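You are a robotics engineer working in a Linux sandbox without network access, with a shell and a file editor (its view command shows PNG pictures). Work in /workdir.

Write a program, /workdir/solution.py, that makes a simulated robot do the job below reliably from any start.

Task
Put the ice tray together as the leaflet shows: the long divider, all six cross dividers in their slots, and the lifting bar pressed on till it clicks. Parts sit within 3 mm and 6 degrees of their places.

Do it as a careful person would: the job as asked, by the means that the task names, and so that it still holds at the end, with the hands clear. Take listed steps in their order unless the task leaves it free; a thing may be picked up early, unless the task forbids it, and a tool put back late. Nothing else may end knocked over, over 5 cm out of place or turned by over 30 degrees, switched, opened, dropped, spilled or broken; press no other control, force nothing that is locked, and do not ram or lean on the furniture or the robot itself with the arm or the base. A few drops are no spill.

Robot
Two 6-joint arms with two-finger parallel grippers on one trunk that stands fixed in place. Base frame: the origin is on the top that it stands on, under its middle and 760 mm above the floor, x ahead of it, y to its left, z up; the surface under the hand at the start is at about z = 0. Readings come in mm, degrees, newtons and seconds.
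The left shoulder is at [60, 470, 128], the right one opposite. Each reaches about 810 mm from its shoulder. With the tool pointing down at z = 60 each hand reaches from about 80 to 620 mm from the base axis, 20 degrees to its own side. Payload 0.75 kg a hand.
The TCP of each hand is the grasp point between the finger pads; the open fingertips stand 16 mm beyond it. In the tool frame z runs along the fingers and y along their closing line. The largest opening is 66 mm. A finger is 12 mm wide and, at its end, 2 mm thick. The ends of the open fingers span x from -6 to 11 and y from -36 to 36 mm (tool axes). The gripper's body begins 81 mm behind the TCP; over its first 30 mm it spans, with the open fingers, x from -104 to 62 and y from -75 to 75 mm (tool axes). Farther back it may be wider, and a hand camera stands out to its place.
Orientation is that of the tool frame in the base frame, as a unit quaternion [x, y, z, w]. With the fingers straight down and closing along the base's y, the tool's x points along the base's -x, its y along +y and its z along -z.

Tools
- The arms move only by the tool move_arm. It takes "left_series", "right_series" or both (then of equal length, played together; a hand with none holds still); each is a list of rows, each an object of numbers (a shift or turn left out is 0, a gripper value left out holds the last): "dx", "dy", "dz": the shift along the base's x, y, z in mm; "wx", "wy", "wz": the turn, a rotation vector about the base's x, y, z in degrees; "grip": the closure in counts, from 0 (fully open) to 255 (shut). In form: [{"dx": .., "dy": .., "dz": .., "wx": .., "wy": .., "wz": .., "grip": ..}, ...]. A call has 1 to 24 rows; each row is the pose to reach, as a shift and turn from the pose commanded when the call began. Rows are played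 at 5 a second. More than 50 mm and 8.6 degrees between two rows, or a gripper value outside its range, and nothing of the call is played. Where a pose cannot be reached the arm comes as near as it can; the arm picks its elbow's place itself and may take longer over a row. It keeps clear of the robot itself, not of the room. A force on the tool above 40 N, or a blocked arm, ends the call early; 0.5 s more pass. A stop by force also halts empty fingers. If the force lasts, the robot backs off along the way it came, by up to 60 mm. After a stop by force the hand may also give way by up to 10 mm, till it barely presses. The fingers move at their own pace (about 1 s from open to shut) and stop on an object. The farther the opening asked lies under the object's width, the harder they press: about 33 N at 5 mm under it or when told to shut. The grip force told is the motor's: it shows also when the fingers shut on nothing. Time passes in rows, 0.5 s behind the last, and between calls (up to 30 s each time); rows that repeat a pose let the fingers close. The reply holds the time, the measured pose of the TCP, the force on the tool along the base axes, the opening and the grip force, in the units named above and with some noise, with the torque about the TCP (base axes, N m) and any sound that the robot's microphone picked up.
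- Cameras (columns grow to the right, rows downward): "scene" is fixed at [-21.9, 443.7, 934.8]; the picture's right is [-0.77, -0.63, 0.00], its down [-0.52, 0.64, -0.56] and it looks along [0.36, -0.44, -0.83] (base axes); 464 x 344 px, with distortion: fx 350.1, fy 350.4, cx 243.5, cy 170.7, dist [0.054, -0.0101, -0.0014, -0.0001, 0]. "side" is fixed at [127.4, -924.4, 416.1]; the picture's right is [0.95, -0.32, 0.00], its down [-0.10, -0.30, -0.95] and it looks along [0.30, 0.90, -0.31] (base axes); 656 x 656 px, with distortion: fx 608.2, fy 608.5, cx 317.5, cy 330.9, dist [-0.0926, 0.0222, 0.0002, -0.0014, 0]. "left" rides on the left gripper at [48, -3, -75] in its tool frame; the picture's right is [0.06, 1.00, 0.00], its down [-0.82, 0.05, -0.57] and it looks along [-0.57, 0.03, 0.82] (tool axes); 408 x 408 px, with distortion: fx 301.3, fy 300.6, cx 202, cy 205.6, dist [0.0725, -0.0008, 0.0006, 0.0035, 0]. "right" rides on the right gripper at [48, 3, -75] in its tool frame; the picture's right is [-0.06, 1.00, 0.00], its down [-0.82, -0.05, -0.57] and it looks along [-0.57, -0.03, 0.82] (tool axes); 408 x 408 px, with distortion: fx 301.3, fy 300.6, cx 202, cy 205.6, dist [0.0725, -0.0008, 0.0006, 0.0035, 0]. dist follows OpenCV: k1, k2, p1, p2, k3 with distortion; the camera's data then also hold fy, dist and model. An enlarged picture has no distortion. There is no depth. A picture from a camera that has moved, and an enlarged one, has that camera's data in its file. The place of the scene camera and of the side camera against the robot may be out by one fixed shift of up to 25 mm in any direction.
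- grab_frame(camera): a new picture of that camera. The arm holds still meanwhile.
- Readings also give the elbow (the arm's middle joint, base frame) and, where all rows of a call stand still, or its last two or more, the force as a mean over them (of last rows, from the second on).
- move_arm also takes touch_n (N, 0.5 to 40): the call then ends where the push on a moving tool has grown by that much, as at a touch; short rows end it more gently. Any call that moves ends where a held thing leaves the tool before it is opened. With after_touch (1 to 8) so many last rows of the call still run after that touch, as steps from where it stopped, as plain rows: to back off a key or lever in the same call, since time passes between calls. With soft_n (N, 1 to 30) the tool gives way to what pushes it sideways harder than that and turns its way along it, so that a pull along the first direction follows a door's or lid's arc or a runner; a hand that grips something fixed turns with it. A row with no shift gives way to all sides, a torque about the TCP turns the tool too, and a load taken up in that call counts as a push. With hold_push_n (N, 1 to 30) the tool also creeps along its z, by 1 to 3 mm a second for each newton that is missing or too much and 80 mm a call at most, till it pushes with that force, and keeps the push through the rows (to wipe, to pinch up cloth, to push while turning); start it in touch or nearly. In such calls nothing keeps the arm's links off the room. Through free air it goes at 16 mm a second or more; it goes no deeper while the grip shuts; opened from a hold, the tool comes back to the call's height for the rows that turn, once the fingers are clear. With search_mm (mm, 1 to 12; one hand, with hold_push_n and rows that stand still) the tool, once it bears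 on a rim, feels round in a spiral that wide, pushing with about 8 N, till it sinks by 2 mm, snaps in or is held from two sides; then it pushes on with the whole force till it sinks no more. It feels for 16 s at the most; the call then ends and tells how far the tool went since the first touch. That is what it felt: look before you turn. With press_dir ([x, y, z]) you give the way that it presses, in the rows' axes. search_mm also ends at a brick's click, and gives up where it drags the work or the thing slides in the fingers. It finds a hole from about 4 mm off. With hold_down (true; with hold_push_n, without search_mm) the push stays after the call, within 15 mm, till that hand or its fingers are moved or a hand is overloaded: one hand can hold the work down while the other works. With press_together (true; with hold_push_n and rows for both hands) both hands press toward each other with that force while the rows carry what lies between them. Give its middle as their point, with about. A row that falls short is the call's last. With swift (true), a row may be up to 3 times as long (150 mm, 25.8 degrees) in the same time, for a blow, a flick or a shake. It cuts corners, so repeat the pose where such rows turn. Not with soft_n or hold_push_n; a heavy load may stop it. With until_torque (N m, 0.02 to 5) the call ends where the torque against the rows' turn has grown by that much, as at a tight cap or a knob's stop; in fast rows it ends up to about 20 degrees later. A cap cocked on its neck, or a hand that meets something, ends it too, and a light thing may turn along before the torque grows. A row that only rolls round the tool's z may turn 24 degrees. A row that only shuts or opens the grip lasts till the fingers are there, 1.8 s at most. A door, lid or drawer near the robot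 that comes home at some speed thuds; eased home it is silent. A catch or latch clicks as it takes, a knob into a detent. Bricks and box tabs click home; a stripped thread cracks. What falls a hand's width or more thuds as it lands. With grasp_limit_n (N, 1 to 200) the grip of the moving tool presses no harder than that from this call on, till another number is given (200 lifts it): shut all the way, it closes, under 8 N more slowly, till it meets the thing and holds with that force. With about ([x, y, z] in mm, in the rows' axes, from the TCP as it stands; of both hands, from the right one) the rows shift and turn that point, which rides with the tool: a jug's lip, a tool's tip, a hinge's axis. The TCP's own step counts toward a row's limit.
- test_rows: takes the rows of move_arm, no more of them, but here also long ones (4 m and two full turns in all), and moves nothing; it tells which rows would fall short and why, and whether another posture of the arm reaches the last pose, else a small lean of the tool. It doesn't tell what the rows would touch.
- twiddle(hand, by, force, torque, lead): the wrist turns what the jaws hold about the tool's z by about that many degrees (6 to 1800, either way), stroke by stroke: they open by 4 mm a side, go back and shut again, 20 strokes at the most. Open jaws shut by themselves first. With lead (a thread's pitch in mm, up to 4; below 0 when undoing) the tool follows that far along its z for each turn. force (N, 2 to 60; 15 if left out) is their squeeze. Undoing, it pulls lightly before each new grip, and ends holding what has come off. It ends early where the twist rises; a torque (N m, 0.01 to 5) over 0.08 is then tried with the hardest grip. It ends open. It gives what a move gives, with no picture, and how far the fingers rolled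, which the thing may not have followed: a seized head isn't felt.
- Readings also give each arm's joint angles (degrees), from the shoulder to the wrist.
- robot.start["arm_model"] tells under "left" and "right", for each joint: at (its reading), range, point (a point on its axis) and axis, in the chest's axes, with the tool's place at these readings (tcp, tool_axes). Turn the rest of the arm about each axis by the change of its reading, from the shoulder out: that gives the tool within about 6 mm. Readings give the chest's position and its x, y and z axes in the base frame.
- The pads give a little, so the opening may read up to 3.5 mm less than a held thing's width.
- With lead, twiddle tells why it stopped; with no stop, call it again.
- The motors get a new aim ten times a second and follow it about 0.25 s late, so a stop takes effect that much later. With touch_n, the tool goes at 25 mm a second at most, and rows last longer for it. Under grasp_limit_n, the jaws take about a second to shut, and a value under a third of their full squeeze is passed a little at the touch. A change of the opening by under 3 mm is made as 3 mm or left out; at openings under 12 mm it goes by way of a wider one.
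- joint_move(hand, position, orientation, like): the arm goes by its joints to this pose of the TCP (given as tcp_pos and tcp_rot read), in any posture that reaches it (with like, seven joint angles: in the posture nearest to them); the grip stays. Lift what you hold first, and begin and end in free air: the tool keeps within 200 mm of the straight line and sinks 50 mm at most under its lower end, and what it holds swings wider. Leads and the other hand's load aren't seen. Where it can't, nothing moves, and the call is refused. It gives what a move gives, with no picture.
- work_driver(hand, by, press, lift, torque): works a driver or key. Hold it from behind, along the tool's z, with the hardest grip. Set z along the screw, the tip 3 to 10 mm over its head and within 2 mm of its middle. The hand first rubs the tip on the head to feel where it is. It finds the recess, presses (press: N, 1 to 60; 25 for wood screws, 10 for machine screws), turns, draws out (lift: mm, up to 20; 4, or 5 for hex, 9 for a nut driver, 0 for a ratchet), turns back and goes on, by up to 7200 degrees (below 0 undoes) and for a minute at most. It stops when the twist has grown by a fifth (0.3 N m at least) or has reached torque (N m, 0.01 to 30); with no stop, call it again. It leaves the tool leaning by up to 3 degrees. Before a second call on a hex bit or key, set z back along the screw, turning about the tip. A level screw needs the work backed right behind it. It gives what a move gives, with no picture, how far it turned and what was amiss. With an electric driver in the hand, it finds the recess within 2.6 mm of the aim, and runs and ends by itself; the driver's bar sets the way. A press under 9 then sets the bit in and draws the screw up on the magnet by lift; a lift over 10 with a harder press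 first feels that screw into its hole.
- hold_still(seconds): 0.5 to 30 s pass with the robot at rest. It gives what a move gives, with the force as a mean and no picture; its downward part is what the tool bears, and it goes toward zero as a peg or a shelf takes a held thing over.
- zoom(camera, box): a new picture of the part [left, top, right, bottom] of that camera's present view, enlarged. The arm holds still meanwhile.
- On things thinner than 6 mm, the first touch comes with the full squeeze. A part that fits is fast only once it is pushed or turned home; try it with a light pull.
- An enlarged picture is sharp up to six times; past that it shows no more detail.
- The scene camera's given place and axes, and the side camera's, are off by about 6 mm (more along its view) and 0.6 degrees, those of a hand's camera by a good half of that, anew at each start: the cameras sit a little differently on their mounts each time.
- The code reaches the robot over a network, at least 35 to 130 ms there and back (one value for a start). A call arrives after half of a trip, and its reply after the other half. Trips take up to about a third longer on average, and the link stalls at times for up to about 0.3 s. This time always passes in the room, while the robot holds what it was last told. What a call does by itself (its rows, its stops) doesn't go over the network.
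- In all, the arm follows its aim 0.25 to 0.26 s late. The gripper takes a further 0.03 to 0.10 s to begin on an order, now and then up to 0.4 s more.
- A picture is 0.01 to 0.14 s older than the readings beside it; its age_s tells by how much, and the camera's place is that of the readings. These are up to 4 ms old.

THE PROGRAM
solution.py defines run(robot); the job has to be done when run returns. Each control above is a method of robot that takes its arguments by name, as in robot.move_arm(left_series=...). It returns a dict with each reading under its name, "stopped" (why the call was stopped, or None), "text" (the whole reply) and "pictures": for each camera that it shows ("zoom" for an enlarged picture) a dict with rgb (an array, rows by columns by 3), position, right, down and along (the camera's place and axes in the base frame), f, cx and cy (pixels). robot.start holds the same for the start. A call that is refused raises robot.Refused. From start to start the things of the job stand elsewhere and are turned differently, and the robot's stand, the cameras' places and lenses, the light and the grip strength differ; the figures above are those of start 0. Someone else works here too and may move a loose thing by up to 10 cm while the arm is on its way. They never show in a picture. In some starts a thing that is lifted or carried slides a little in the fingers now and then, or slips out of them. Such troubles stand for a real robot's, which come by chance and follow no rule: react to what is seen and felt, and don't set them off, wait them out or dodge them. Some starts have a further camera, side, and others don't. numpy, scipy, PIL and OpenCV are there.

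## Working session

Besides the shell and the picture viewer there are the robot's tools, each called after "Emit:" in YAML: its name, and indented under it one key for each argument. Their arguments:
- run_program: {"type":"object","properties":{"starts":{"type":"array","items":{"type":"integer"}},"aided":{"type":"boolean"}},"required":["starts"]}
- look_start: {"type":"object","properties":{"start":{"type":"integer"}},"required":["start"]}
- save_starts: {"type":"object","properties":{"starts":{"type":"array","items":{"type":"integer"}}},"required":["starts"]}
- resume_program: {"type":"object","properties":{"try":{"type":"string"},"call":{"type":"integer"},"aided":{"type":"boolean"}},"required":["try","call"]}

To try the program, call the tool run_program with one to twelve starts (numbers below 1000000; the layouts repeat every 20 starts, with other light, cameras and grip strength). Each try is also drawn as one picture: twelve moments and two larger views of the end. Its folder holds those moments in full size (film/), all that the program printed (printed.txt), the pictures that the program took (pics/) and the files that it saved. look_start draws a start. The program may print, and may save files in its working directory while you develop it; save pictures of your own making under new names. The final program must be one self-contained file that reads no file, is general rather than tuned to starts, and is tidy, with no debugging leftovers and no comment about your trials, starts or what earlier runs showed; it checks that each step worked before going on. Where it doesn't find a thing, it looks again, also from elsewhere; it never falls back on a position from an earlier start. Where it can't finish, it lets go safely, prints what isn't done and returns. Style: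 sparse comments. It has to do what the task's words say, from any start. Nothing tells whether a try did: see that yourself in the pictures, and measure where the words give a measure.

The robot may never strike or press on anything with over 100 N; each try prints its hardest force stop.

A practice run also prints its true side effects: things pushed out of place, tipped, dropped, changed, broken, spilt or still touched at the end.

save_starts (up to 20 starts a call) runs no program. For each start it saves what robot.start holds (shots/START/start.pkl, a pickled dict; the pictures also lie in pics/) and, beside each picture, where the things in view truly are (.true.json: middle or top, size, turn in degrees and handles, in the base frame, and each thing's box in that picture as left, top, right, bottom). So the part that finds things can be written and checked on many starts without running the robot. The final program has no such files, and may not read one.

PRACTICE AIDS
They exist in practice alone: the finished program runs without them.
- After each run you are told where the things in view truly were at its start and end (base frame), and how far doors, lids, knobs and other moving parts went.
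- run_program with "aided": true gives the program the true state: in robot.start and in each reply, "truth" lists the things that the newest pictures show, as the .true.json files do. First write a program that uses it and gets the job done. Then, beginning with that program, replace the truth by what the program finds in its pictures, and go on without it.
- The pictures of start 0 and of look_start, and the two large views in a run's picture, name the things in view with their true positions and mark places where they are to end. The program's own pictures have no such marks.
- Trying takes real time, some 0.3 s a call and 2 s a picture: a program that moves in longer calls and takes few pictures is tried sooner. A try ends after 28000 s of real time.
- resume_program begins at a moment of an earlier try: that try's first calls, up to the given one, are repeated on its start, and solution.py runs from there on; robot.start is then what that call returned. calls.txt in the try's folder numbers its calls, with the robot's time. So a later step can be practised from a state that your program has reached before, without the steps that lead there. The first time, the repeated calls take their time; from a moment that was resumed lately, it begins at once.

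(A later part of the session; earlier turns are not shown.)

```bash
cd /workdir && cp solution.py old/solution_final_c.py && sed -n 420,1000p solution.py
```

```text
        t = -start / np.where(np.abs(rate) < 1e-6, np.float32(1e-6), rate)
        enter = np.maximum(np.where(rate < 0, t, 0).max(2), 0)
        leave = np.minimum(np.where(rate >= 0, t, 1).min(2), 1)
        result |= (enter < leave).any(1)
    return result


class Sight:
    """The edge and face points of one body that one view should show."""

    def __init__(self, view, body, scene, count=300):
        self.view, self.body = view, body
        shape, T, eye = body.shape, body.world(), view.eye()
        edges = shape.edges[shape.owner]
        tangent = unit(edges[:, 3:6] - edges[:, :3])
        side = unit(np.cross(tangent, shape.points - apply(inv(T), eye))) * np.sign(edges[:, 6:7])
        P = shape.points + side * np.abs(edges[:, 6:7])
        uv, depth = view.project(apply(T, P))
        step = norm(view.project(apply(T, P + 0.1 * tangent))[0] - uv, axis=1) * 10
        keep = np.flatnonzero(view.shows(uv, depth) & ((side * edges[:, 7:10]).sum(1) >= edges[:, 10])
                              & (step * shape.span > 0.7) & (step * depth > 0.25 * view.f))
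        keep = keep[::max(1, len(keep) // (3 * count))]
        keep = keep[~hidden(eye, apply(T, P[keep]), scene)]
        if len(keep) > count:
            keep = keep[np.linspace(0, len(keep) - 1, count).astype(int)]
        self.P, self.tangent, self.colour = P[keep], tangent[keep], edges[keep, 11].astype(int)
        self.extent = np.clip(shape.span[keep], 1.5, 4.5).sum()
        facing = (unit(apply(inv(T), eye) - shape.skin[:, :3]) * shape.skin[:, 4:]).sum(1) > 0.25
        skin = shape.skin[facing & view.shows(*view.project(apply(T, shape.skin[:, :3])))]
        self.skin = skin[~hidden(eye, apply(T, skin[:, :3]), scene)]

    def pixels(self):
        T = self.body.world()
        uv = self.view.project(apply(T, self.P))[0]
        d = unit(self.view.project(apply(T, self.P + 0.1 * self.tangent))[0] - uv)
        return uv, np.c_[-d[:, 1], d[:, 0]]

    def jacobian(self, node, P):
        """Pixel shift of body points per mm and degree of the node's own axes."""
        C, T, W = self.view.camera.world(), node.world(), apply(self.body.world(), P)
        Q = apply(inv(C), W)
        D = np.zeros((len(W), 2, 3))
        D[:, 0, 0] = D[:, 1, 1] = 1
        D[:, :, 2] = -Q[:, :2] / Q[:, 2:]
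        D = D * (self.view.f / Q[:, 2])[:, None, None] @ C[:3, :3].T
        return np.dstack([D @ T[:3, :3], RAD * np.cross((W - T[:3, 3])[:, None], D) @ T[:3, :3]])

    def peaks(self, reach):
        """Offsets and weights of the picture's edges along each point's normal."""
        uv, normal = self.pixels()
        offsets = np.arange(-reach - 1, reach + 1.1, 0.5)
        line = uv[:, None] + offsets[None, :, None] * normal[:, None]
        side = np.c_[normal[:, 1], -normal[:, 0]][:, None] * 1.2
        profile = sum(sample(self.view.log, line + k * side) for k in (-1, 0, 1)) / 3
        size = norm(profile[:, 2:] - profile[:, :-2], axis=2)
        a, b, c = size[:, :-2], size[:, 1:-1], size[:, 2:]
        at = offsets[2:-2] + 0.25 * (a - c) / np.minimum(a - 2 * b + c, -1e-9)
        weight = np.where((b >= a) & (b > c) & (b > 0.02), b * b / (b * b + 0.06 ** 2), 0)
        line = line[:, 2:-2]
        for colour in np.unique(self.colour):
            own = self.colour == colour
            least = 0.05 if colour == RED else 0.25
            weight[own] *= least + (1 - least) * sample(self.view.near[colour], line[own])
        return np.clip(at, -reach - 1, reach + 1), weight * self.view.shows(line, np.array(99), 1)

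    def borne_out(self):
        """For each expected edge point, how well the picture has an edge there."""
        at, weight = self.peaks(2)
        return (ramp(weight, 0.1, 0.4) * ramp(-np.abs(at), -1.6, -0.7)).max(1)

    def filled(self):
        """For each expected face point, how well the picture has its colour there."""
        uv = self.view.project(apply(self.body.world(), self.skin[:, :3]))[0]
        return sample(self.view.colours[int(self.skin[0, 3])], uv[None])[0] if len(uv) else np.zeros(0)


class Fit:
    """Moves a node till the edges of the bodies on it lie on those of the pictures."""

    def __init__(self, views, node, bodies, scene, spread):
        self.views, self.node, self.bodies, self.scene = views, node, bodies, scene
        self.prior, self.spread, self.firmness = node.T.copy(), spread, np.linalg.inv(spread)
        self.information, self.pull = np.zeros((6, 6)), np.zeros(6)

    def sights(self, count):
        found = [Sight(view, body, self.scene, count) for view in self.views for body in self.bodies]
        return [s for s in found if len(s.P) >= 4]

    def offset(self):
        return untwist(inv(self.prior) @ self.node.T)

    def search(self, seed, rounds=8, draws=1000):
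        """Narrows a cloud of guesses down on the best match, from far off."""
        random, spread = np.random.default_rng(seed), self.spread
        for turn in range(rounds):
            if turn % 3 == 0:
                sights = self.sights(max(50, 240 // len(self.bodies)))
            if not sights:
                break
            steps = random.standard_normal((draws, 6)) @ np.linalg.cholesky(spread).T
            steps[0] = 0
            score, total, widest = np.zeros(draws), 0, 0
            for s in sights:
                uv, normal = s.pixels()
                moves = self.moves(s, s.P, steps)
                width = np.clip(0.4 * np.median((moves[:100] * normal).sum(2).std(0)), 1.2, 12)
                ij = np.clip(uv + moves + 0.5, 0, s.view.size - 1).astype(int)
                bins = np.round(np.arctan2(normal[:, 1], normal[:, 0]) / np.pi * View.BINS).astype(int) % View.BINS
                for colour in np.unique(s.colour):
                    own = s.colour == colour
                    d = s.view.distances(colour)[bins[own], ij[:, own, 1], ij[:, own, 0]]
                    score += (1 / (1 + (d / width) ** 2)).sum(1)
                if len(s.skin) > 3:
                    P = s.skin[::1 + len(s.skin) // 60, :3]
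                    at = s.view.project(apply(s.body.world(), P))[0] + self.moves(s, P, steps)
                    score += sample(s.view.colours[int(s.skin[0, 3])], at).mean(1) * 0.5 * len(uv)
                total, widest = total + len(uv), max(widest, width)
            away = self.offset() + steps
            score = score / total - 0.004 * (away @ self.firmness * away).sum(1)
            best = steps[np.argsort(-score)[:draws // 25]]
            weights = np.linspace(1, 0.1, len(best)) ** 2
            spread = 1.3 * np.cov(best.T, aweights=weights) + 0.08 * spread
            self.node.nudge(np.average(best, 0, weights))
            if widest < 1.3 and turn:
                break

    def moves(self, sight, P, steps):
        return (steps @ sight.jacobian(self.node, P).reshape(-1, 6).T).reshape(len(steps), -1, 2)

    def refine(self, widths=(3, 2, 2, 1.3, 1, 0.8, 0.7, 0.7)):
        """Pulls the edges home; returns how well the pictures bear the bodies out, from 0 to 1."""
        for turn, width in enumerate(widths):
            if turn % 4 == 0:
                sights = self.sights(max(120, 400 // len(self.bodies)))
            H, g = np.zeros((6, 6)), np.zeros(6)
            # neighbouring points share their errors, so many count for less than their number
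            share = min(0.5, 70 / max(1, sum(len(s.P) for s in sights)))
            for s in sights:
                at, weight = s.peaks(int(2.5 * width + 1))
                weight = weight * np.exp(-0.5 * (at / width) ** 2)
                total = weight.sum(1)
                residual = (weight * at).sum(1) / np.maximum(total, 1e-9)
                w = total / (total + 0.25) * share / (0.5 * width) ** 2
                J = (s.jacobian(self.node, s.P) * s.pixels()[1][:, :, None]).sum(1)
                H, g = H + J.T @ (J * w[:, None]), g + J.T @ (w * residual)
            step = np.linalg.solve(H + self.firmness, g - self.firmness @ self.offset())
            self.node.nudge(step)
            self.information, self.pull = H, g - H @ step
        if not sights:
            return 0.0
        edges = np.concatenate([s.borne_out() for s in sights]).mean()
        faces = np.concatenate([s.filled() for s in sights])
        filled = ramp(faces.mean(), 0.2, 0.7) if len(faces) > 8 else 1
        if len(self.bodies) > 1:  # faces in each other's shade lose their colour
            filled = max(filled, ramp(edges, 0.6, 0.72))
        return edges * (1 + filled) / 2 * ramp(sum(s.extent for s in sights) / len(self.views), 15, 60)


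# ---------------------------------------------------------------- belief

class Belief:
    """A Kalman filter over the poses of the things, the camera mounts and the joints' offsets."""

    def __init__(self):
        self.nodes, self.covariance, self.scene = [], np.zeros((0, 0)), []

    def block(self, node):
        if node not in self.nodes:
            self.nodes.append(node)
            self.covariance = np.pad(self.covariance, (0, 6))
        k = 6 * self.nodes.index(node)
        return slice(k, k + 6)

    def doubt(self, node, sigma):
        k = self.block(node)
        self.covariance[k, k] += np.diag(np.square(sigma))

    def reset(self, node, sigma):
        k = self.block(node)
        self.covariance[k], self.covariance[:, k] = 0, 0
        self.doubt(node, sigma)

    def relation(self, node, other):
        """How nudges of all nodes move the one node against the other."""
        signs = [int(node.rides_on(n)) - int(other.rides_on(n)) for n in self.nodes]
        return np.hstack([sign * n.motion(node.world()) if sign else np.zeros((6, 6))
                          for sign, n in zip(signs, self.nodes)])

    def spread(self, node, other):
        H = self.relation(node, other)
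        return H @ self.covariance @ H.T

    def match(self, views, node, bodies, good=0.8, tries=3, slack=0.0, scene=None):
        """The best fit of the bodies in the pictures: its quality, the node's pose and the fit."""
        spread = 2 * self.spread(node, views[0].camera) + np.diag(np.square(np.array([1, 1, 1, .3, .3, .3]) + slack))
        scene = list(dict.fromkeys((scene or self.scene) + bodies))
        prior, best = node.T, (-1.0, node.T, None)
        for seed in range(tries + 1):
            fit = Fit(views, node, bodies, scene, spread)
            if seed:
                fit.search(seed)
            quality, away = fit.refine(), fit.offset()
            quality -= 0.004 * min(away @ fit.firmness @ away, 100)
            if quality > best[0]:
                best = quality, node.T, fit
            node.T = prior
            if seed and best[0] > good:
                break
        return best

    def accept(self, T, fit, vague=0.0):
        """Takes a fit in as a measurement of its node against the camera."""
        node, view = fit.node, fit.views[0]
        noise = np.linalg.inv(fit.information + 1e-4 * np.eye(6))
        seen = untwist(inv(node.T) @ T) + noise @ fit.pull
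        ray = np.r_[apply(inv(node.world()), view.eye()), 0, 0, 0]
        ray = 0.002 * ray + node.depth_error * unit(ray)
        noise = noise + np.diag(np.array([0.15, 0.15, 0.15, 0.1, 0.1, 0.1]) + vague) ** 2 + np.outer(ray, ray)
        H = self.relation(node, view.camera)
        gain = np.linalg.solve(H @ self.covariance @ H.T + noise, H @ self.covariance).T
        for n, step in zip(self.nodes, (gain @ seen).reshape(-1, 6)):
            n.nudge(step)
        rest = np.eye(len(gain)) - gain @ H
        self.covariance = rest @ self.covariance @ rest.T + gain @ noise @ gain.T

    def measure(self, view, node, bodies=None, slack=None, vague=0.0):
        """Updates the node from a picture; slack is how far it may have been shifted unnoticed."""
        bodies = bodies or [node]
        best = self.match([view], node, bodies, 0.8 if len(bodies) > 1 else 0.87)
        if best[0] < 0.62 and slack is not None:
            wider = self.match([view], node, bodies, tries=5, slack=slack)
            if wider[0] > max(0.6, best[0] + 0.1):
                best = wider
                self.doubt(node, slack)
        if best[0] >= 0.5:
            self.accept(*best[1:], vague)
        return best[0] >= 0.5


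# ---------------------------------------------------------------- arms

JOINTS = [0, 1, 3, 4, 5, 6]
KEYS = ("dx", "dy", "dz", "wx", "wy", "wz")


class Trouble(Exception):
    pass


class Knock(Trouble):
    pass


class Chain(Node):
    """An arm's joints; as a node it stands at the tool, and a nudge changes the joints' offsets."""

    def __init__(self, model, chest):
        super().__init__()
        self.home = np.array(model["at"])[JOINTS]
        self.limits = np.array(model["range"])[JOINTS]
        self.points = np.array(model["point"])[JOINTS] + chest
        self.axes = unit(np.array(model["axis"])[JOINTS])
        u, _, vt = np.linalg.svd(np.array(model["tool_axes"]).T)
        self.rest = pose(np.array(model["tcp"]) + chest, u @ vt)
        self.q, self.offsets = self.home.copy(), np.zeros(6)

    def links(self, q):
        """The tool's pose, and a point and the axis of each joint."""
        R, p, points, axes = np.eye(3), np.zeros(3), [], []
        for point, axis, angle in zip(self.points, self.axes, q - self.home):
            points.append(R @ point + p)
            axes.append(R @ axis)
            R = R @ rot(axis * angle)
            p = points[-1] - R @ point
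        return pose(p, R) @ self.rest, np.array(points), np.array(axes)

    def forward(self, q):
        return self.links(q)[0]

    def jacobian(self, q):
        T, points, axes = self.links(q)
        return T, np.vstack([np.cross(axes, T[:3, 3] - points).T * RAD, axes.T])

    def solve(self, T, q):
        q = np.array(q, float)
        for _ in range(40):
            now, J = self.jacobian(q)
            error = np.r_[T[:3, 3] - now[:3, 3], rotvec(T[:3, :3] @ now[:3, :3].T)]
            if np.abs(error).max() < 0.01:
                return q
            step = np.linalg.solve(J.T @ J + 1e-4 * np.eye(6), J.T @ error)
            q += step * min(1.0, 25 / np.abs(step).max())
        return None

    def reach(self, T, margin=5.0):
        """The readings at which the tool truly has this pose, elbow up; None if they are out of range."""
        wrist = apply(T @ inv(self.rest), self.points[4]) - self.points[0]
        turn = wrap(heading(wrist) - heading(self.points[4] - self.points[0]))
        q = np.array([self.home[0] + turn * self.axes[0, 2], 0, 90, 0, 80, 0])
        q[5] = heading(self.forward(q)[:3, :3].T @ T[:3, 0]) * np.sign(self.axes[5] @ self.rest[:3, 2])
        q = self.solve(T, q)
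        if q is None or norm(wrist[:2]) < 130:
            return None
        q = wrap(q - self.offsets)
        return q if self.allows(q, margin) else None

    def allows(self, q, margin):
        inside = np.all(q >= self.limits[:, 0] + margin) and np.all(q <= self.limits[:, 1] - margin)
        return inside and min(q[2], q[4]) > 8 + margin

    def motion(self, frame):
        T, J = self.jacobian(self.q + self.offsets)
        return adjoint(inv(frame) @ pose(T[:3, 3])) @ J

    def nudge(self, step):
        self.offsets = self.offsets + step
        self.T = self.forward(self.q + self.offsets)


class Arm:
    """Moves by the joints, each commanded past its goal by what its friction holds back."""
    LAG = np.array([[-0.17, -1.8, -0.9, -0.15, -0.25, -0.2], [0.17, -0.3, 0.0, 0.15, 0.3, 0.2]])
    STILL = np.array([0.07, 0.1, 0.15, 0.2, 0.2, 0.25])

    def __init__(self, robot, side, belief):
        self.robot, self.side, self.belief = robot, side, belief
        self.tool = Chain(robot.start["arm_model"][side], np.array(robot.start["chest position"]))
        self.jaws = Node(parent=self.tool)
        self.fingers = [Node(parent=self.jaws, shape=finger_shape(k)) for k in (1, -1)]
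        self.bodies = self.fingers + [Node(parent=self.tool, shape=palm_shape())]
        self.read(robot.start)
        self.lens = robot.start["pictures"][side]
        self.mount = inv(self.tool.T) @ camera_pose(self.lens)
        self.camera = Node(self.mount, self.tool)
        self.command, self.in_step, self.lags, self.heard = self.tool.q.copy(), False, [], ""
        self.partner, self.offering, self.inward = None, False, 1 if side == "right" else -1
        self.aside = self.tool.reach(pose(self.tool.points[0] * [1, 1, 0] + (220, 0, 280), DOWN))
        belief.scene += self.bodies
        belief.reset(self.tool, [1.3, 1.0, 1.3, 2.5, 2.5, 3.0])
        belief.reset(self.camera, [3, 3, 3, 0.35, 0.35, 0.35])

    def track(self, T, near):
        """Takes in the tool's pose as the motors tell it, with the joints at about these angles."""
        tool, q = self.tool, self.tool.solve(T, near)
        q = near if q is None or np.abs(q - near).max() > 3 else q
        travel = np.abs(q - tool.q).max()
        tool.q = q
        tool.nudge(0)
        if travel > 0.4:
            self.belief.doubt(tool, [min(0.25, 0.03 + 0.005 * travel)] * 6)

    def read(self, reply):
        side = self.side
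        self.track(pose(reply[side + "_tcp_pos"], Rotation.from_quat(reply[side + "_tcp_rot"]).as_matrix()),
                   np.array(reply[side + "_joint angles"])[JOINTS])
        self.gap, self.force = reply[side + "_finger_gap"], np.array(reply[side + "_contact_force"])
        for finger, k in zip(self.fingers, (1, -1)):
            finger.T = pose(Y * k * self.gap / 2)

    def lag(self, q):
        """Command minus reading for each joint near q, when it has run down and when it has run up."""
        total, weight = 0.02 * self.LAG, np.full((2, 6), 0.02)
        for age, (at, way, lag) in enumerate(self.lags[::-1]):
            w = np.array([way < 0, way > 0]) * np.exp(-0.5 * (norm((at - q)[1:3]) / 12) ** 2) * 0.97 ** age
            total, weight = total + w * lag, weight + w
        return total / weight

    def play(self, commands, grip=None):
        """Runs through these joint commands."""
        path = [self.command]
        for q in commands:
            step = untwist(inv(self.tool.forward(path[-1])) @ self.tool.forward(q))
            path += list(np.linspace(path[-1], q, 2 + int(max(norm(step[:3]) / 45, norm(step[3:]) / 7.8)))[1:])
        for k in range(1, len(path), 24):
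            start, rows = self.tool.forward(self.command), []
            for T in map(self.tool.forward, path[k:k + 24]):
                step = np.r_[T[:3, 3] - start[:3, 3], rotvec(T[:3, :3] @ start[:3, :3].T)]
                rows.append(dict(zip(KEYS, map(float, step)), **({} if grip is None else {"grip": grip})))
            self.command = path[k:k + 24][-1]
            self.check(self.robot.move_arm(**{self.side + "_series": rows}))

    def check(self, reply):
        self.read(reply)
        self.in_step &= not reply["stopped"]
        self.heard += str(reply.get("heard", ""))
        if reply["stopped"]:
            self.command = self.tool.q + self.lag(self.tool.q).mean(0)
            if "left the tool" in reply["stopped"]:
                raise Trouble(f"the part slipped out of the {self.side} hand")
            raise Knock(f"the {self.side} arm was {reply['stopped']}")

    def resume(self):
        """In free air: makes the command known again after a stop."""
        if not self.in_step:
            T, self.in_step = self.tool.forward(self.command), True
            self.check(self.robot.joint_move(hand=self.side, position=T[:3, 3].tolist(),
                                             orientation=Rotation.from_matrix(T[:3, :3]).as_quat().tolist(),
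                                             like=np.insert(self.command, 2, 0).tolist()))

    def line(self, goal, speed):
        """Readings along a straight way of the tool, eased at both ends."""
        tool, start = self.tool, self.tool.q
        first, last = tool.forward(start)[:3, 3], tool.forward(goal)[:3, 3]
        poses = [tool.forward(q) for q in np.linspace(start, goal, 9)]
        turn = 8 * max(norm(untwist(inv(a) @ b)[3:]) for a, b in zip(poses, poses[1:]))
        count = 1 + int(max(norm(last - first) / (0.2 * speed), turn / 7.5))
        times = np.arange(count + 1) / count
        if count > 3:
            times = np.r_[0, 0.35 / count, times[1:-1], 1 - 0.35 / count, 1]
        plain = start + np.outer(times, goal - start)
        path = [tool.solve(pose(first + (last - first) * t, tool.forward(q)[:3, :3]), q) for t, q in zip(times, plain)]
        return np.array(path) if all(q is not None and tool.allows(q, 1.0) for q in path) else plain

    def follow(self, path, free=True):
        path, self.offering = np.array(path), False
        moving = np.ptp(path, axis=0) > self.STILL
        path[:, ~moving] = path[0, ~moving]
        ways = np.sign(np.diff(path, axis=0))
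        lags = np.array([self.lag(q) for q in path])
        commands = path + lags.mean(1) + np.vstack([ways[:1], ways]) * (lags[:, 1] - lags[:, 0]) / 2
        self.play(commands)
        if free and norm(self.tool.forward(self.tool.q)[:3, 3] - self.tool.forward(path[-1])[:3, 3]) > 30:
            self.command, self.in_step = self.tool.q + self.lag(self.tool.q).mean(0), False
            raise Trouble(f"the {self.side} arm fell short")
        if free and norm(self.force) > 24:
            raise Trouble(f"the {self.side} hand met something")
        if free and self.in_step and norm(self.force) < 15:
            way = ways[-1]
            origin = np.where(way > 0, path.min(0), path.max(0))
            moved = (self.tool.q - origin) * way > 2 * self.STILL
            stuck = ~moved & ((path[-1] - origin) * way > 4 * self.STILL)
            self.lags.append((self.tool.q, way * (moved | stuck), self.command - self.tool.q + 0.3 * way * stuck))

    def angles(self, T):
        q = self.tool.reach(T, 2.0)
        if q is None:
            raise Trouble(f"the {self.side} arm cannot reach its next pose")
        return q

    def balls(self, q):
        """Centres and radii of balls that enclose the arm at these readings."""
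        T, points, _ = self.tool.links(q)
        hand = apply(T, [(0, 0, -150), (-15, 0, -100), (0, 0, -45), (0, 0, 0)])
        return np.vstack([*np.linspace(points[[1, 2]], points[[2, 4]], 5), hand]), np.r_[[55] * 10, 70, 95, 60, 40]

    def distance(self, q, partner_q):
        """How far the two arms keep from each other; height counts for less, so that they do not cross."""
        (a, ra), (b, rb) = self.balls(q), self.partner.balls(partner_q)
        return (norm((a[:, None] - b) * [1, 1, 0.6], axis=2) - ra[:, None] - rb).min()

    def passes(self, path):
        distances = [self.distance(q, self.partner.tool.q) for q in path]
        return min(distances) > min(0, distances[0] - 5)

    def has_room(self, T):
        """Whether the tool can take this pose, if need be with the other arm standing aside."""
        q = self.tool.reach(T)
        return q is not None and self.distance(q, self.partner.aside) > 20

    def stand_aside(self):
        path = self.line(self.aside, 160)
        if self.tool.T[2, 3] > 100 and self.passes(path):
            self.follow(path)

    def go(self, T, speed=160.0, free=True):
        """Moves in a straight line; in free air the other arm makes way, unless it holds a part out to this one."""
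        path = self.line(self.angles(T), speed)
        if free and not self.partner.offering and not self.passes(path):
            self.partner.stand_aside()
            if not self.passes(path):
                raise Trouble("the arms are in each other's way")
        self.follow(path, free)

    def retreat(self, T):
        """Draws back to T, or up by the shoulder where T is out of reach."""
        q = self.tool.reach(T, 2.0)
        self.follow(self.line(self.tool.q - [0, 12, 0, 0, 0, 0] if q is None else q, 60), free=False)

    def wiggle(self, first, last, radius, turns):
        """Circles on its way from one pose to another, so that an edge finds its slot."""
        path = [self.tool.q]
        for t in np.linspace(0, 1, 6 * turns + 1)[1:]:
            offset = rot(Z * 360 * turns * t) @ X * radius * min(1, 5 * t, 5 * (1 - t))
            path.append(self.angles(pose(offset) @ first @ twist(t * untwist(inv(first) @ last))))
        self.follow(path, free=False)

    def settle(self, T, tolerance=1.2, rounds=5):
        """Goes to T in free air and corrects by the readings."""
        for _ in range(rounds):
            self.go(T, 60)
            error = self.tool.T[:3, 3] - T[:3, 3]
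            if norm(error * [1, 1, 0.5]) < tolerance and norm(untwist(inv(T) @ self.tool.T)[3:]) < 0.8:
                break

    def sink(self, T):
        """Goes the last of the way to T in short steps, and eases off once the fingertips bear on something."""
        for distance in (6, 4, 2, 0):
            self.go(back(T, distance), 60, free=False)
            if norm(self.force) > 17:
                self.go(back(self.tool.T, 0.5), 60, free=False)
                break
        if norm(self.tool.T[:3, 3] - T[:3, 3]) > 6:
            raise Trouble(f"the {self.side} hand met something")

    def feel(self):
        """Rocks the joints a little to learn their friction here."""
        q = self.tool.q
        if not any(norm((at - q)[1:3]) < 10 and way[1] < 0 and way[2] for at, way, _ in self.lags):
            for k in (1, 0):
                self.follow(self.line(q + k * np.array([1, -3, -2.5, 1.5, 2, 1.5]), 60))

    def open(self, width):
        self.play([self.command], grip=int(np.clip(round((66.1 - width) / 0.26), 0, 255)))

    def shut(self, width):
        """Grips a thing of this width."""
        self.play([self.command], grip=255)
        self.play([self.command] * 2)
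        if not max(1.0, width - 3.5) < self.gap < width + 2.5:
            raise Trouble(f"the {self.side} hand did not get the grip it meant")

    def look(self, points=None):
        """A picture from the hand's camera, enlarged on these points."""
        height, width = self.lens["rgb"].shape[:2]
        box = [0, 0, width, height]
        if points is not None:
            P = apply(inv(self.camera.world()), points)
            uv = P[:, :2] / np.maximum(P[:, 2:], 1) * self.lens["f"] + [self.lens["cx"], self.lens["cy"]]
            side = int(np.clip(np.ptp(uv, axis=0).max() * 1.1 + 14, 80, min(width, height)))
            corner = np.clip((uv.min(0) + uv.max(0) - side) / 2, 0, [width - side, height - side]).astype(int)
            box = [int(v) for v in (*corner, *(corner + side))]
        reply = self.robot.zoom(camera=self.side, box=box)
        self.heard += str(reply.get("heard", ""))
        picture = reply["pictures"]["zoom"]
        self.track(camera_pose(picture) @ inv(self.mount), self.tool.q)  # a resting arm creeps
        return View(picture, self.camera)

    def viewpoint(self, target, distance, azimuth, slope, off=18):
        """The tool's pose for looking at target along this azimuth, slope degrees from straight down."""
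        R = rot(Z * azimuth) @ rot(Y * (off - slope)) @ DOWN
        back = rot(Z * azimuth) @ rot(-Y * slope) @ Z
        return pose(np.asarray(target) + distance * back - R @ self.camera.T[:3, 3], R)


# ---------------------------------------------------------------- the things

TURNED = flat(0, 0, 180)
PAD = 3.2  # the middle of the finger pads lies this far along the tool's x
TIP = 16.0
WORK_AREA = np.array([(90, 470), (-480, 400)])  # in x and y


def corners(T, low, high):
    return apply(T, np.stack(np.meshgrid(*zip(low, high)), -1).reshape(-1, 3))


def hull(tool, *gaps):
    """Points on the gripper's body and on its fingers at these openings."""
    points = [corners(tool, (-104, -75, -111), (62, 75, -81))]
    for z, gap in itertools.product((TIP - 3, 8, 0, -10, -25, -40), gaps):
        wide, thick = 5 + 0.225 * (TIP - z), 1.8 + 0.325 * (TIP - z)
        across = np.outer([1, -1], [gap / 2, gap / 2 + thick]).ravel()
        points.append(apply(tool, list(itertools.product(PAD + np.linspace(-wide, wide, 5), across, [z]))))
    return np.vstack(points)


class Thing(Node):
    """Something on the table, with its size and the patch of colour that it shows from above."""

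    def __init__(self, name, shape, size, colour, patch):
        super().__init__(shape=shape, name=name)
        self.size, self.colour, self.patch, self.lost = np.array(size, float), colour, patch, False

    def outline(self):
        return corners(self.world(), self.size * [-0.5, -0.5, 0], self.size * [0.5, 0.5, 1])

    def middle(self, T=None):
        return apply(self.world() if T is None else T, Z * self.size[2] / 2)

    def covers(self, point):
        return np.all(np.abs(apply(inv(self.world()), point))[:2] < self.size[:2] / 2)
```

```bash
cd /workdir && sed -n 1000,1420p old/solution_final_c.py
```

```text
        return np.all(np.abs(apply(inv(self.world()), point))[:2] < self.size[:2] / 2)


class Part(Thing):
    """A piece to be fitted.

    It is carried by its faces, at x = hold with the fingertips at z = tip; lying flat, it is taken
    by its edges at one of the pairs (x, height) in edges. It meets the tray entry above its place.
    """

    def __init__(self, name, shape, size, colour, patch, hold, tip, edges, entry):
        super().__init__(name, shape, size, colour, patch)
        self.hold, self.tip, self.edges, self.entry = hold, tip, edges, entry
        self.flip = pose(Z * edges[0][1], rot(X * 180))
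        self.place, self.home, self.grasp, self.tried = np.eye(4), None, None, []

    def face_grasps(self, side=1, cost=0):
        G = pose((PAD - side * self.hold, 0, self.tip + TIP), DOWN)
        return [Grasp(turn @ G, self.size[1], self.size[2] - self.tip, cost) for turn in (np.eye(4), TURNED)]

    def inverted(self, grasp):
        return Grasp(self.flip @ grasp.T, grasp.width, grasp.depth, 10)

    def edge_grasps(self):
        half, grasps = self.size[1] / 2, []
        for rank, (x, height) in enumerate(self.edges):
            for a, b, c in itertools.product((1, -1), repeat=3):
                R = np.array([np.cross(b * Z, c * Y), b * Z, c * Y]).T
                tip = np.array([a * x, c * min(half, 3), height / 2])
                G = pose(tip - R @ (PAD, 0, TIP), R)
                grasps += [Grasp(G, height, half + min(half, 3), rank + cost, play) for cost, play in ((5, 13), (8, 7))]
        return grasps

    def grasps(self):
        upright = self.face_grasps()
        return upright + self.face_grasps(-1, 3) + self.edge_grasps() + list(map(self.inverted, upright))


class Grasp:
    """The tool's pose in a part's frame, the width between the fingers and how deep they reach."""

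    def __init__(self, T, width, depth, cost, play=13):
        self.T, self.width, self.depth, self.cost, self.opening = T, width, depth, cost, width + play
        self.upside_down, self.by_edges, closing = T[2, 2] > 0.5, abs(T[2, 1]) > 0.5, np.abs(T[:3, 1])
        self.free = np.r_[1 - closing, closing]  # the ways in which the part can slide between the pads


class Scene:
    """What stands on the table, and the ways of looking at it."""

    def __init__(self, robot):
        self.belief = Belief()
        self.arms = self.left, self.right = [Arm(robot, side, self.belief) for side in ("left", "right")]
        self.left.partner, self.right.partner = self.right, self.left
        self.tray = Thing("tray", tray_shape(), (246, 102, 36), PALE, (243, 99, 34))
        self.rack = Thing("rack", rack_shape(), (240, 120, 22), WOOD, (240, 120, 10))
        self.board = Thing("board", board_shape(), (260, 120, 22), WOOD, (260, 120, 10))
        self.fixtures = [self.board, self.rack, self.tray]
        self.long = Part("long divider", long_shape(), (239, 3, 42), PALE, (239, 34, 10), 0, 17,
                         [(34, 34), (68, 34), (99, 34), (115, 42)], 32)
        self.crosses = [Part(f"cross divider {k + 1}", cross_shape(), (95, 3, 47.7), BLUE, (95, 44, 15),
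                             19.2, 25.7, [(33, 47.7)], 34) for k in range(6)]
        self.bar = Part("lifting bar", bar_shape(), (216, 12, 36), RED, (86, 20, 20), 0, 19,
                        [(34, 36), (58, 10), (78, 10), (100, 10)], 20)
        self.parts = [self.long] + self.crosses + [self.bar]
        self.long.parent, self.long.T = self.board, flat(0, 30, 0, 10)
        for cross, x in zip(self.crosses, RACK_SLOTS):
            cross.parent, cross.T = self.rack, flat(x, 0, 90, 10)
        for part in self.parts[:-1]:
            part.home = part.parent, part.T
        self.bar.depth_error = 5.0

    def held(self, arm):
        return next((part for part in self.parts if part.parent is arm.tool), None)

    def load(self, thing):
        """A thing and the parts that stand in it."""
        return [thing] + [part for part in self.parts if part.parent is thing]

    def marks(self, thing):
        """What a thing is known by; parts in the rack or the board may lean, and are left out."""
        return self.load(thing) if thing is self.tray else [thing]

    def obstacles(self, part):
        return [b for b in self.belief.scene if b is not part and isinstance(b, Thing)]

    def leeway(self, part, points):
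        """How far these points keep from the table and from all things but this part."""
        return min(clearance(points, self.obstacles(part)), points[:, 2].min())

    def show(self, things, present=True):
        self.belief.scene = [b for b in self.belief.scene if b not in things] + things * present

    def lose(self, part):
        """Marks a part as to be looked for, near where it was last."""
        part.attach(None)
        part.lost = True
        self.show([part], False)

    def see(self, view, thing):
        """Updates the tray, the rack or the board from a picture."""
        before = thing.outline()
        self.belief.doubt(thing, [0.5, 0.5, 0, 0, 0, 0.2])
        seen = self.belief.measure(view, thing, self.marks(thing), np.array([10, 10, 0, 0, 0, 4]))
        # after a long shift, its row of slots may have been matched one off
        thing.lost |= norm(thing.outline() - before, axis=1).max() > 15
        return seen and not thing.lost

    def see_nearest(self, view, point):
        """Steadies the camera's pose by the nearest known thing; gives that thing if it was seen."""
        thing = min((t for t in self.fixtures if t in self.belief.scene), key=lambda t: norm(t.middle() - point))
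        return thing if self.see(view, thing) else None

    def snapshot(self, arm, part, point):
        """A picture of where a part may lie, tied to a thing in it so that it stays good when the hand moves on."""
        view = arm.look()
        anchor = self.see_nearest(view, np.r_[point[:2], 0])
        view.camera = Node(view.camera.world())
        view.camera.attach(anchor)
        for finger in arm.fingers:
            view.blank(apply(finger.world(), finger.shape.points))
        if part is self.long:
            for k, (length, rim) in enumerate([(123, 49.6), (51, 121.8)] * 2):
                wall = corners(flat(0, 0, 90 * k), (-length, rim - 5, 0), (length, rim + 3, 38))
                view.blank(apply(self.tray.world(), wall))
        if part in self.crosses:  # the edges of the fitted parts would pass for its own
            for thing in self.load(self.tray):
                view.blank_edges(Sight(view, thing, self.obstacles(part), 2000))
        return view

    def free_arm(self, point):
        arm = self.left if point[1] > 0 else self.right
        return arm.partner if self.held(arm) else arm

    def overviews(self, first):
        """Brings a free hand over the point first, from two sides, and then over the whole work area."""
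        spots = sorted(([290, y] for y in (-300, -150, 0, 150, 300)), key=lambda p: norm(p - first[:2]))
        for point, azimuth in [(first, 0), (first, 40)] + [(spot, 0) for spot in spots]:
            arm = self.free_arm(point)
            for turn, slope in itertools.product((0, 35, 70), (20, 38)):
                place = arm.viewpoint((point[0], point[1], 0), 420, azimuth + turn * arm.inward, slope, 20)
                if arm.has_room(place):
                    arm.go(place)
                    arm.open(66)
                    yield arm, point
                    break

    def area(self, point, reach=190):
        return np.clip(np.add.outer(point[:2], [-reach, reach]), WORK_AREA[:, :1], WORK_AREA[:, 1:]).ravel()

    def find(self, thing, first):
        """Looks for the tray, the rack or the board."""
        belief, last, known = self.belief, thing.T, thing in self.belief.scene
        bodies, found = self.marks(thing) if known else self.load(thing), [(0.0, last)]
        for arm, point in self.overviews(first):
            view, hands = arm.look(), self.left.bodies + self.right.bodies
            for guess in view.rectangles(view.colours[thing.colour], thing.patch, self.area(point), hands):
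                turns = sorted((guess, guess @ TURNED), key=lambda T: -T[:3, 0] @ last[:3, 0])
                for thing.T in turns if thing is self.board and not known else turns[:1]:
                    belief.reset(thing, [7, 7, 0.3, 0.05, 0.05, 3])
                    found.append(belief.match([view], thing, bodies, tries=2) + (thing.T,))
                quality, *best = max(found, key=lambda f: f[0])
                if quality > 0.72:
                    thing.T, thing.lost = best[2], False
                    belief.accept(*best[:2])
                    return self.show(self.load(thing))
            thing.T = last
        quality, T, *_ = max(found, key=lambda f: f[0])
        if quality < 0.55:
            raise Trouble(f"the {thing.name} is not to be seen")
        thing.T, thing.lost = flat(T[0, 3], T[1, 3], heading(T[:3, 0])), False
        self.show(self.load(thing))

    def patches(self, view, part, point):
        """Where a part may lie, going by its colour; in a tray of the same colour, going by edges."""
        masks = [b for b in self.belief.scene if getattr(b, "colour", part.colour) == part.colour]
        masks += [self.bar] * (part is self.long and self.bar in self.belief.scene)
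        searches = [(view.colours[part.colour], part.patch, self.area(point), masks)]
        if part is self.long and norm(self.tray.middle()[:2] - point[:2]) < 150:
            edges = np.float32(view.distances(part.colour).min(0) < 5)
            searches.insert(0, (edges, (*part.patch[:2], 25), self.area(self.tray.middle(), 60), []))
        return [raised(T, search[1][2]) for search in searches for T in view.rectangles(*search, 2)]

    def guesses(self, part):
        """Gives poses to try for a loose part, with their spread and the quality that will do."""
        first, patches = part.middle(), []
        slots = [holder.world() @ T for holder, T in [(self.tray, part.place)] + [part.home] * bool(part.home)]
        guesses = [([raised(T, z) for z in (0, 12, 26)], [4, 0.7, 4, 3, 5, 1], 0.6)
                   for T in slots if norm(T[:2, 3] - first[:2]) < 70]
        for arm, point in self.overviews(first):
            view = self.snapshot(arm, part, point)
            for patch in self.patches(view, part, point):
                if all(norm(patch[:2, 3] - p[:2, 3]) > 15 or abs(patch[:2, 0] @ p[:2, 1]) > 0.17 for p in patches):
                    patches.append(patch)
                    poses = [patch @ pose(R=rot(X * roll)) @ pose(-Z * 0.55 * part.size[2])
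                             for roll in (0, 70, -70, 110, -110)]
                    guesses.append((poses, [6, 7, 7, 10, 8, 3], 0.65 if part is self.bar else 0.75))
            while guesses:
                yield arm, view, *guesses.pop(0)

    def locate(self, part):
        """Looks for a loose part: in its holder, in its slot, or lying anywhere."""
        if part.home and not part.grasp:
            part.parent, part.T = part.home
        self.lose(part)
        found = [(0.0, part.T)]
        for arm, view, poses, sigma, enough in self.guesses(part):
            quality, T = self.inspect(arm, part, poses, sigma, view)
            confirmed = any(min(q, quality) > 0.52 and norm(part.middle(T) - part.middle(U)) < 8 for q, U in found)
            found.append((quality, T))
            if quality >= enough or (confirmed and part is self.bar):
                break
        quality, T = max(found, key=lambda f: f[0])
        if quality < 0.45:
            raise Trouble(f"the {part.name} is not to be seen")
        part.T, part.lost = T, False
        self.belief.reset(part, [2, 2, 2, 3, 1.5, 1])
        self.show([part])

    def inspect(self, arm, part, poses, sigma, overview):
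        """Tries these poses of the part on two close pictures; gives the best quality and pose."""
        centre, places, views = part.middle(poses[0]), {}, [overview]
        arm = self.free_arm(centre) if abs(centre[1]) > 100 else arm
        for turn in range(0, 360, 15):
            place = arm.viewpoint(centre, 290, heading(poses[0][:3, 0]) + turn, 36, 24)
            q, inside = arm.tool.reach(place), np.all(back(place, 40)[:2, 3] < WORK_AREA[:, 1])
            if inside and arm.has_room(place) and abs(q[5]) < 135 and q[2] < 140:
                places[turn] = place
        askew = 50 if part is self.long else 25
        pair = max(itertools.combinations(places, 2), default=places,
                   key=lambda p: min(abs(wrap(p[0] - p[1])), 110) - sum(abs(abs(wrap(a, 180)) - askew) for a in p) / 2.5)
        for turn in pair:
            arm.go(places[turn])
            views.append(self.snapshot(arm, part, centre))
        for view in views:
            view.camera.attach(None)
        return self.best_pose(part, poses, sigma, views)

    def rate(self, part, T, sigma, views):
        """Fits the part to the pictures from this pose; gives how likely the result is, and the result."""
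        last, part.T, scene, qualities = part.T, T, self.obstacles(part) + [part], []
        self.belief.reset(part, sigma)
        T = self.belief.match(views, part, [part], tries=2, scene=scene)[1]
        for view in views:  # each picture's place is a little off
            part.T = T
            qualities.append(Fit([view], part, [part], scene, np.diag([2.5] * 3 + [0.25] * 3)).refine((2, 1.5, 1, 0.7)))
        part.T = last
        rivals = [c for c in self.crosses if c is not part and part in self.crosses]
        twin = any(norm(c.middle() - part.middle(T)) < 8 for c in rivals)
        sunk = -self.leeway(part, apply(T, part.shape.points[::5]))
        return sum(qualities) / 3 - 0.45 * ramp(sunk, 2.5, 5) - twin, T

    def best_pose(self, part, poses, sigma, views):
        found = [self.rate(part, T, sigma, views) for T in poses]
        # a part looks much the same upside down, or shifted along its length
        for change in (part.flip, pose(X * part.size[0] / 7), pose(-X * part.size[0] / 7), part.flip):
            quality, T = max(found, key=lambda f: f[0])
            if 0.3 < quality < 0.93:
                found.append(self.rate(part, T @ change, [5, 2, 3, 5, 2, 2], views))
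        return max(found, key=lambda f: f[0])

    def tray_outline(self):
        return corners(self.tray.world(), (-130, -55, 0), (130, 55, 60))

    def watch_from(self, arm):
        """Sets a hand where its camera sees the tray askew, clear of the other hand."""
        T, sign = self.tray.world(), arm.inward
        azimuths = sorted(sign * np.arange(45, 101, 5),
                          key=lambda a: abs(a - 70 * sign) / 200 - abs(np.sin(2 * RAD * (a - heading(T[:3, 0])))))
        places = [arm.viewpoint(apply(T, (0, 0, 35)), 390, azimuth, 53, 21) for azimuth in azimuths]
        places = [place for place in places if arm.tool.reach(place) is not None]
        if not places:
            raise Trouble("there is no place to watch the tray from")
        if norm(untwist(inv(arm.tool.T) @ places[0])) > 35:
            arm.go(places[0])
        if arm.gap < 60 and not self.held(arm):
            arm.open(66)

    def check_tray(self, arm):
        """Makes sure where the tray stands."""
        self.watch_from(arm)
        if not self.see(arm.look(self.tray_outline()), self.tray):
            self.watch_from(arm.partner)
            self.find(self.tray, self.tray.middle())
            self.watch_from(arm)
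            self.see(arm.look(self.tray_outline()), self.tray)

    def survey(self):
        for arm in self.arms:
            arm.resume()
            self.belief.measure(arm.look(), arm.jaws, arm.fingers)
        self.find(self.board, np.array([280, -310]))
        self.find(self.rack, np.array([280, 270]))
        self.find(self.tray, np.array([300, 0]))
        self.bar.T = self.board.world()
        self.locate(self.bar)


# ---------------------------------------------------------------- the job

class Job(Scene):
    def __init__(self, robot):
        super().__init__(robot)
        self.troubles = Trouble, robot.Refused, np.linalg.LinAlgError
        self.tray_home, self.open_steps = None, list(self.parts)

    def stretch(self, poses):
        """For tray poses (x, y, yaw), how far from a shoulder its farthest slot lies."""
        axis = SLOTS[-1] * np.c_[np.cos(poses[:, 2] * RAD), np.sin(poses[:, 2] * RAD)]
        return np.max([norm(poses[:, :2] + k * axis - arm.tool.points[0, :2], axis=1)
                       for arm in self.arms for k in (1, -1)], axis=0)

    def room(self, start, goal):
        """Whether the tray can slide from start to goal without meeting anything."""
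        ring = np.array(rectangle(-123, 123, -51, 51))
        rim = np.c_[np.linspace(ring, np.roll(ring, 1, 0), 12).reshape(-1, 2), np.zeros(48)]
        things = [t for t in self.obstacles(self.tray) if t.parent is None]
        gaps = []
        for p in np.linspace(start, goal, 9):
            points = apply(flat(*p), rim)
            gaps.append(min((np.abs(apply(inv(t.world()), points))[:, :2] - t.size[:2] / 2).max(1).min() for t in things))
        return min(gaps) > min(8, gaps[0] - 1) and gaps[-1] > 14

    def tray_now(self):
        return np.array([*self.tray.T[:2, 3], heading(self.tray.T[:3, 0])])

    def move_tray(self, wish, stretch=np.inf):
        """Slides the tray as near to wish as the room and this limit on the stretch allow."""
        now = self.tray_now()
        moves = np.mgrid[-200:201:10, -200:201:10, -90:91:6].reshape(3, -1).T
        goals = wish + moves[np.argsort(norm(moves * [1, 1, 1.3], axis=1))]
        for goal in goals[(self.stretch(goals) < stretch) & (goals[:, 0] > 235)]:
            if self.room(now, goal):
                return self.slide_tray(flat(*goal))
        print("There is no room to move the tray.")

    def tray_in_reach(self):
        return self.stretch(self.tray_now()[None])[0] < 562

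    def bring_tray(self):
        """Sees to it that both hands reach all slots with the fingers upright."""
        if not self.tray_in_reach():
            self.tray_home = self.tray_now() if self.tray_home is None else self.tray_home
            self.move_tray(self.tray_now(), 548)

    def return_tray(self):
        if self.tray_home is not None and self.locked():
            self.check_tray(self.left)
            way = self.tray_home - self.tray_now()
            way[2] = wrap(way[2], 180)
            if norm(way * [1, 1, 1.7]) > 25:
                self.move_tray(self.tray_now() + way)

    def approach_tray(self, arm, T):
        """Brings an empty hand to this pose in the tray's frame and looks with both cameras."""
        arm.settle(self.tray.world() @ T)
        if not any([self.see(view, self.tray) for view in (arm.partner.look(self.tray_outline()), arm.look())]):
            raise Trouble("the tray is not where it was")

    def slide_tray(self, goal):
        """Takes the tray by its wall and slides it over the table."""
        start, options = self.tray.world(), []
        for arm, side, turn in itertools.product(self.arms, *[(np.eye(4), TURNED)] * 2):
            G = side @ flat(0, 49.5, 0) @ turn @ pose((PAD, 0, 39), DOWN)
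            ends = [arm.tool.reach(raised(T @ G, 60)) for T in (start, goal)]
            if all(q is not None for q in ends) and abs(ends[0][5] - ends[1][5]) < 150 and not self.held(arm):
                options.append((max(abs(q[5]) / 10 - q[2] for q in ends), arm, G))
        if not options:
            raise Trouble("the tray is out of reach")
        _, arm, G = min(options, key=lambda o: o[0])
        watcher = arm.partner
        self.watch_from(watcher)
        arm.open(24)
        arm.go(raised(start @ G, 100))
        arm.feel()
        for height in (55, 26):
            self.approach_tray(arm, raised(G, height))
        arm.settle(raised(self.tray.world() @ G, 20))
        arm.go(self.tray.world() @ G, 60)
        arm.shut(3)
        held = inv(arm.tool.T) @ self.tray.world()
        arm.go(goal @ G, 70, free=False)
        behind = (goal @ G - arm.tool.T)[:3, 3] * [1, 1, 0]
        arm.go(pose(behind.clip(-20, 20)) @ goal @ G, 70, free=False)
        T = arm.tool.T @ held
        self.tray.T = flat(T[0, 3], T[1, 3], heading(T[:3, 0]))
        self.belief.reset(self.tray, [4, 4, 0.3, 0.05, 0.05, 3])
        arm.open(24)
        arm.go(raised(arm.tool.T, 100), 100, free=False)
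        self.see(arm.look(), self.tray)
        self.check_tray(watcher)

    def meeting(self, giver, part, grasp):
        """Where a part held by its edges can be passed on: its pose and the other hand's grasp."""
        sign = giver.inward
        taken = min(part.face_grasps(), key=lambda g: g.T[0, 0] * grasp.T[0, 3])
        up, across = unit(np.array([0, sign, 1])), unit(np.array([0, sign, -1])) * grasp.T[1, 2]
        for x, y in itertools.product((280, 240, 320), (0, -50, -100)):
            T = pose((x, y * sign, 160), np.array([np.cross(across, up), across, up]).T)
            if all(arm.tool.reach(back(T @ g.T, d)) is not None
                   for arm, g in ((giver, grasp), (giver.partner, taken)) for d in (0, 110)):
                return T, taken
        return None

    def choose(self, part):
        """The cost, the hand and the grasp for taking the part with most room to spare."""
        options = [(np.inf, None, None)]
        for grasp in part.grasps():
            tool = self.reach_for(part, grasp)
            lean = np.degrees(np.arccos(-tool[2, 2].clip(-1, 1)))
            room = self.leeway(part, hull(tool, grasp.width, grasp.opening)) if lean < 50 else -np.inf
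            for arm in self.arms if room > -3 else ():
                ends = [arm.tool.reach(back(tool, d)) for d in (0, 90)]
                if all(q is not None for q in ends) and (not grasp.by_edges or self.meeting(arm, part, grasp)):
                    # a tightly folded arm is stiff, a stretched one soft and unsure
                    posture = max(ends[0][2] - 125, 0) / 3 + max(90 - ends[0][2], 0) / 30 + abs(ends[0][5]) / 200
                    repeats = sum(a is arm and np.allclose(g.T, grasp.T) for a, g in part.tried)
                    options.append((grasp.cost - 4 * min(room, 2.5) + lean / 20 + posture + 2 * repeats, arm, grasp))
        return min(options, key=lambda o: o[0])

    def put_off(self, part):
```

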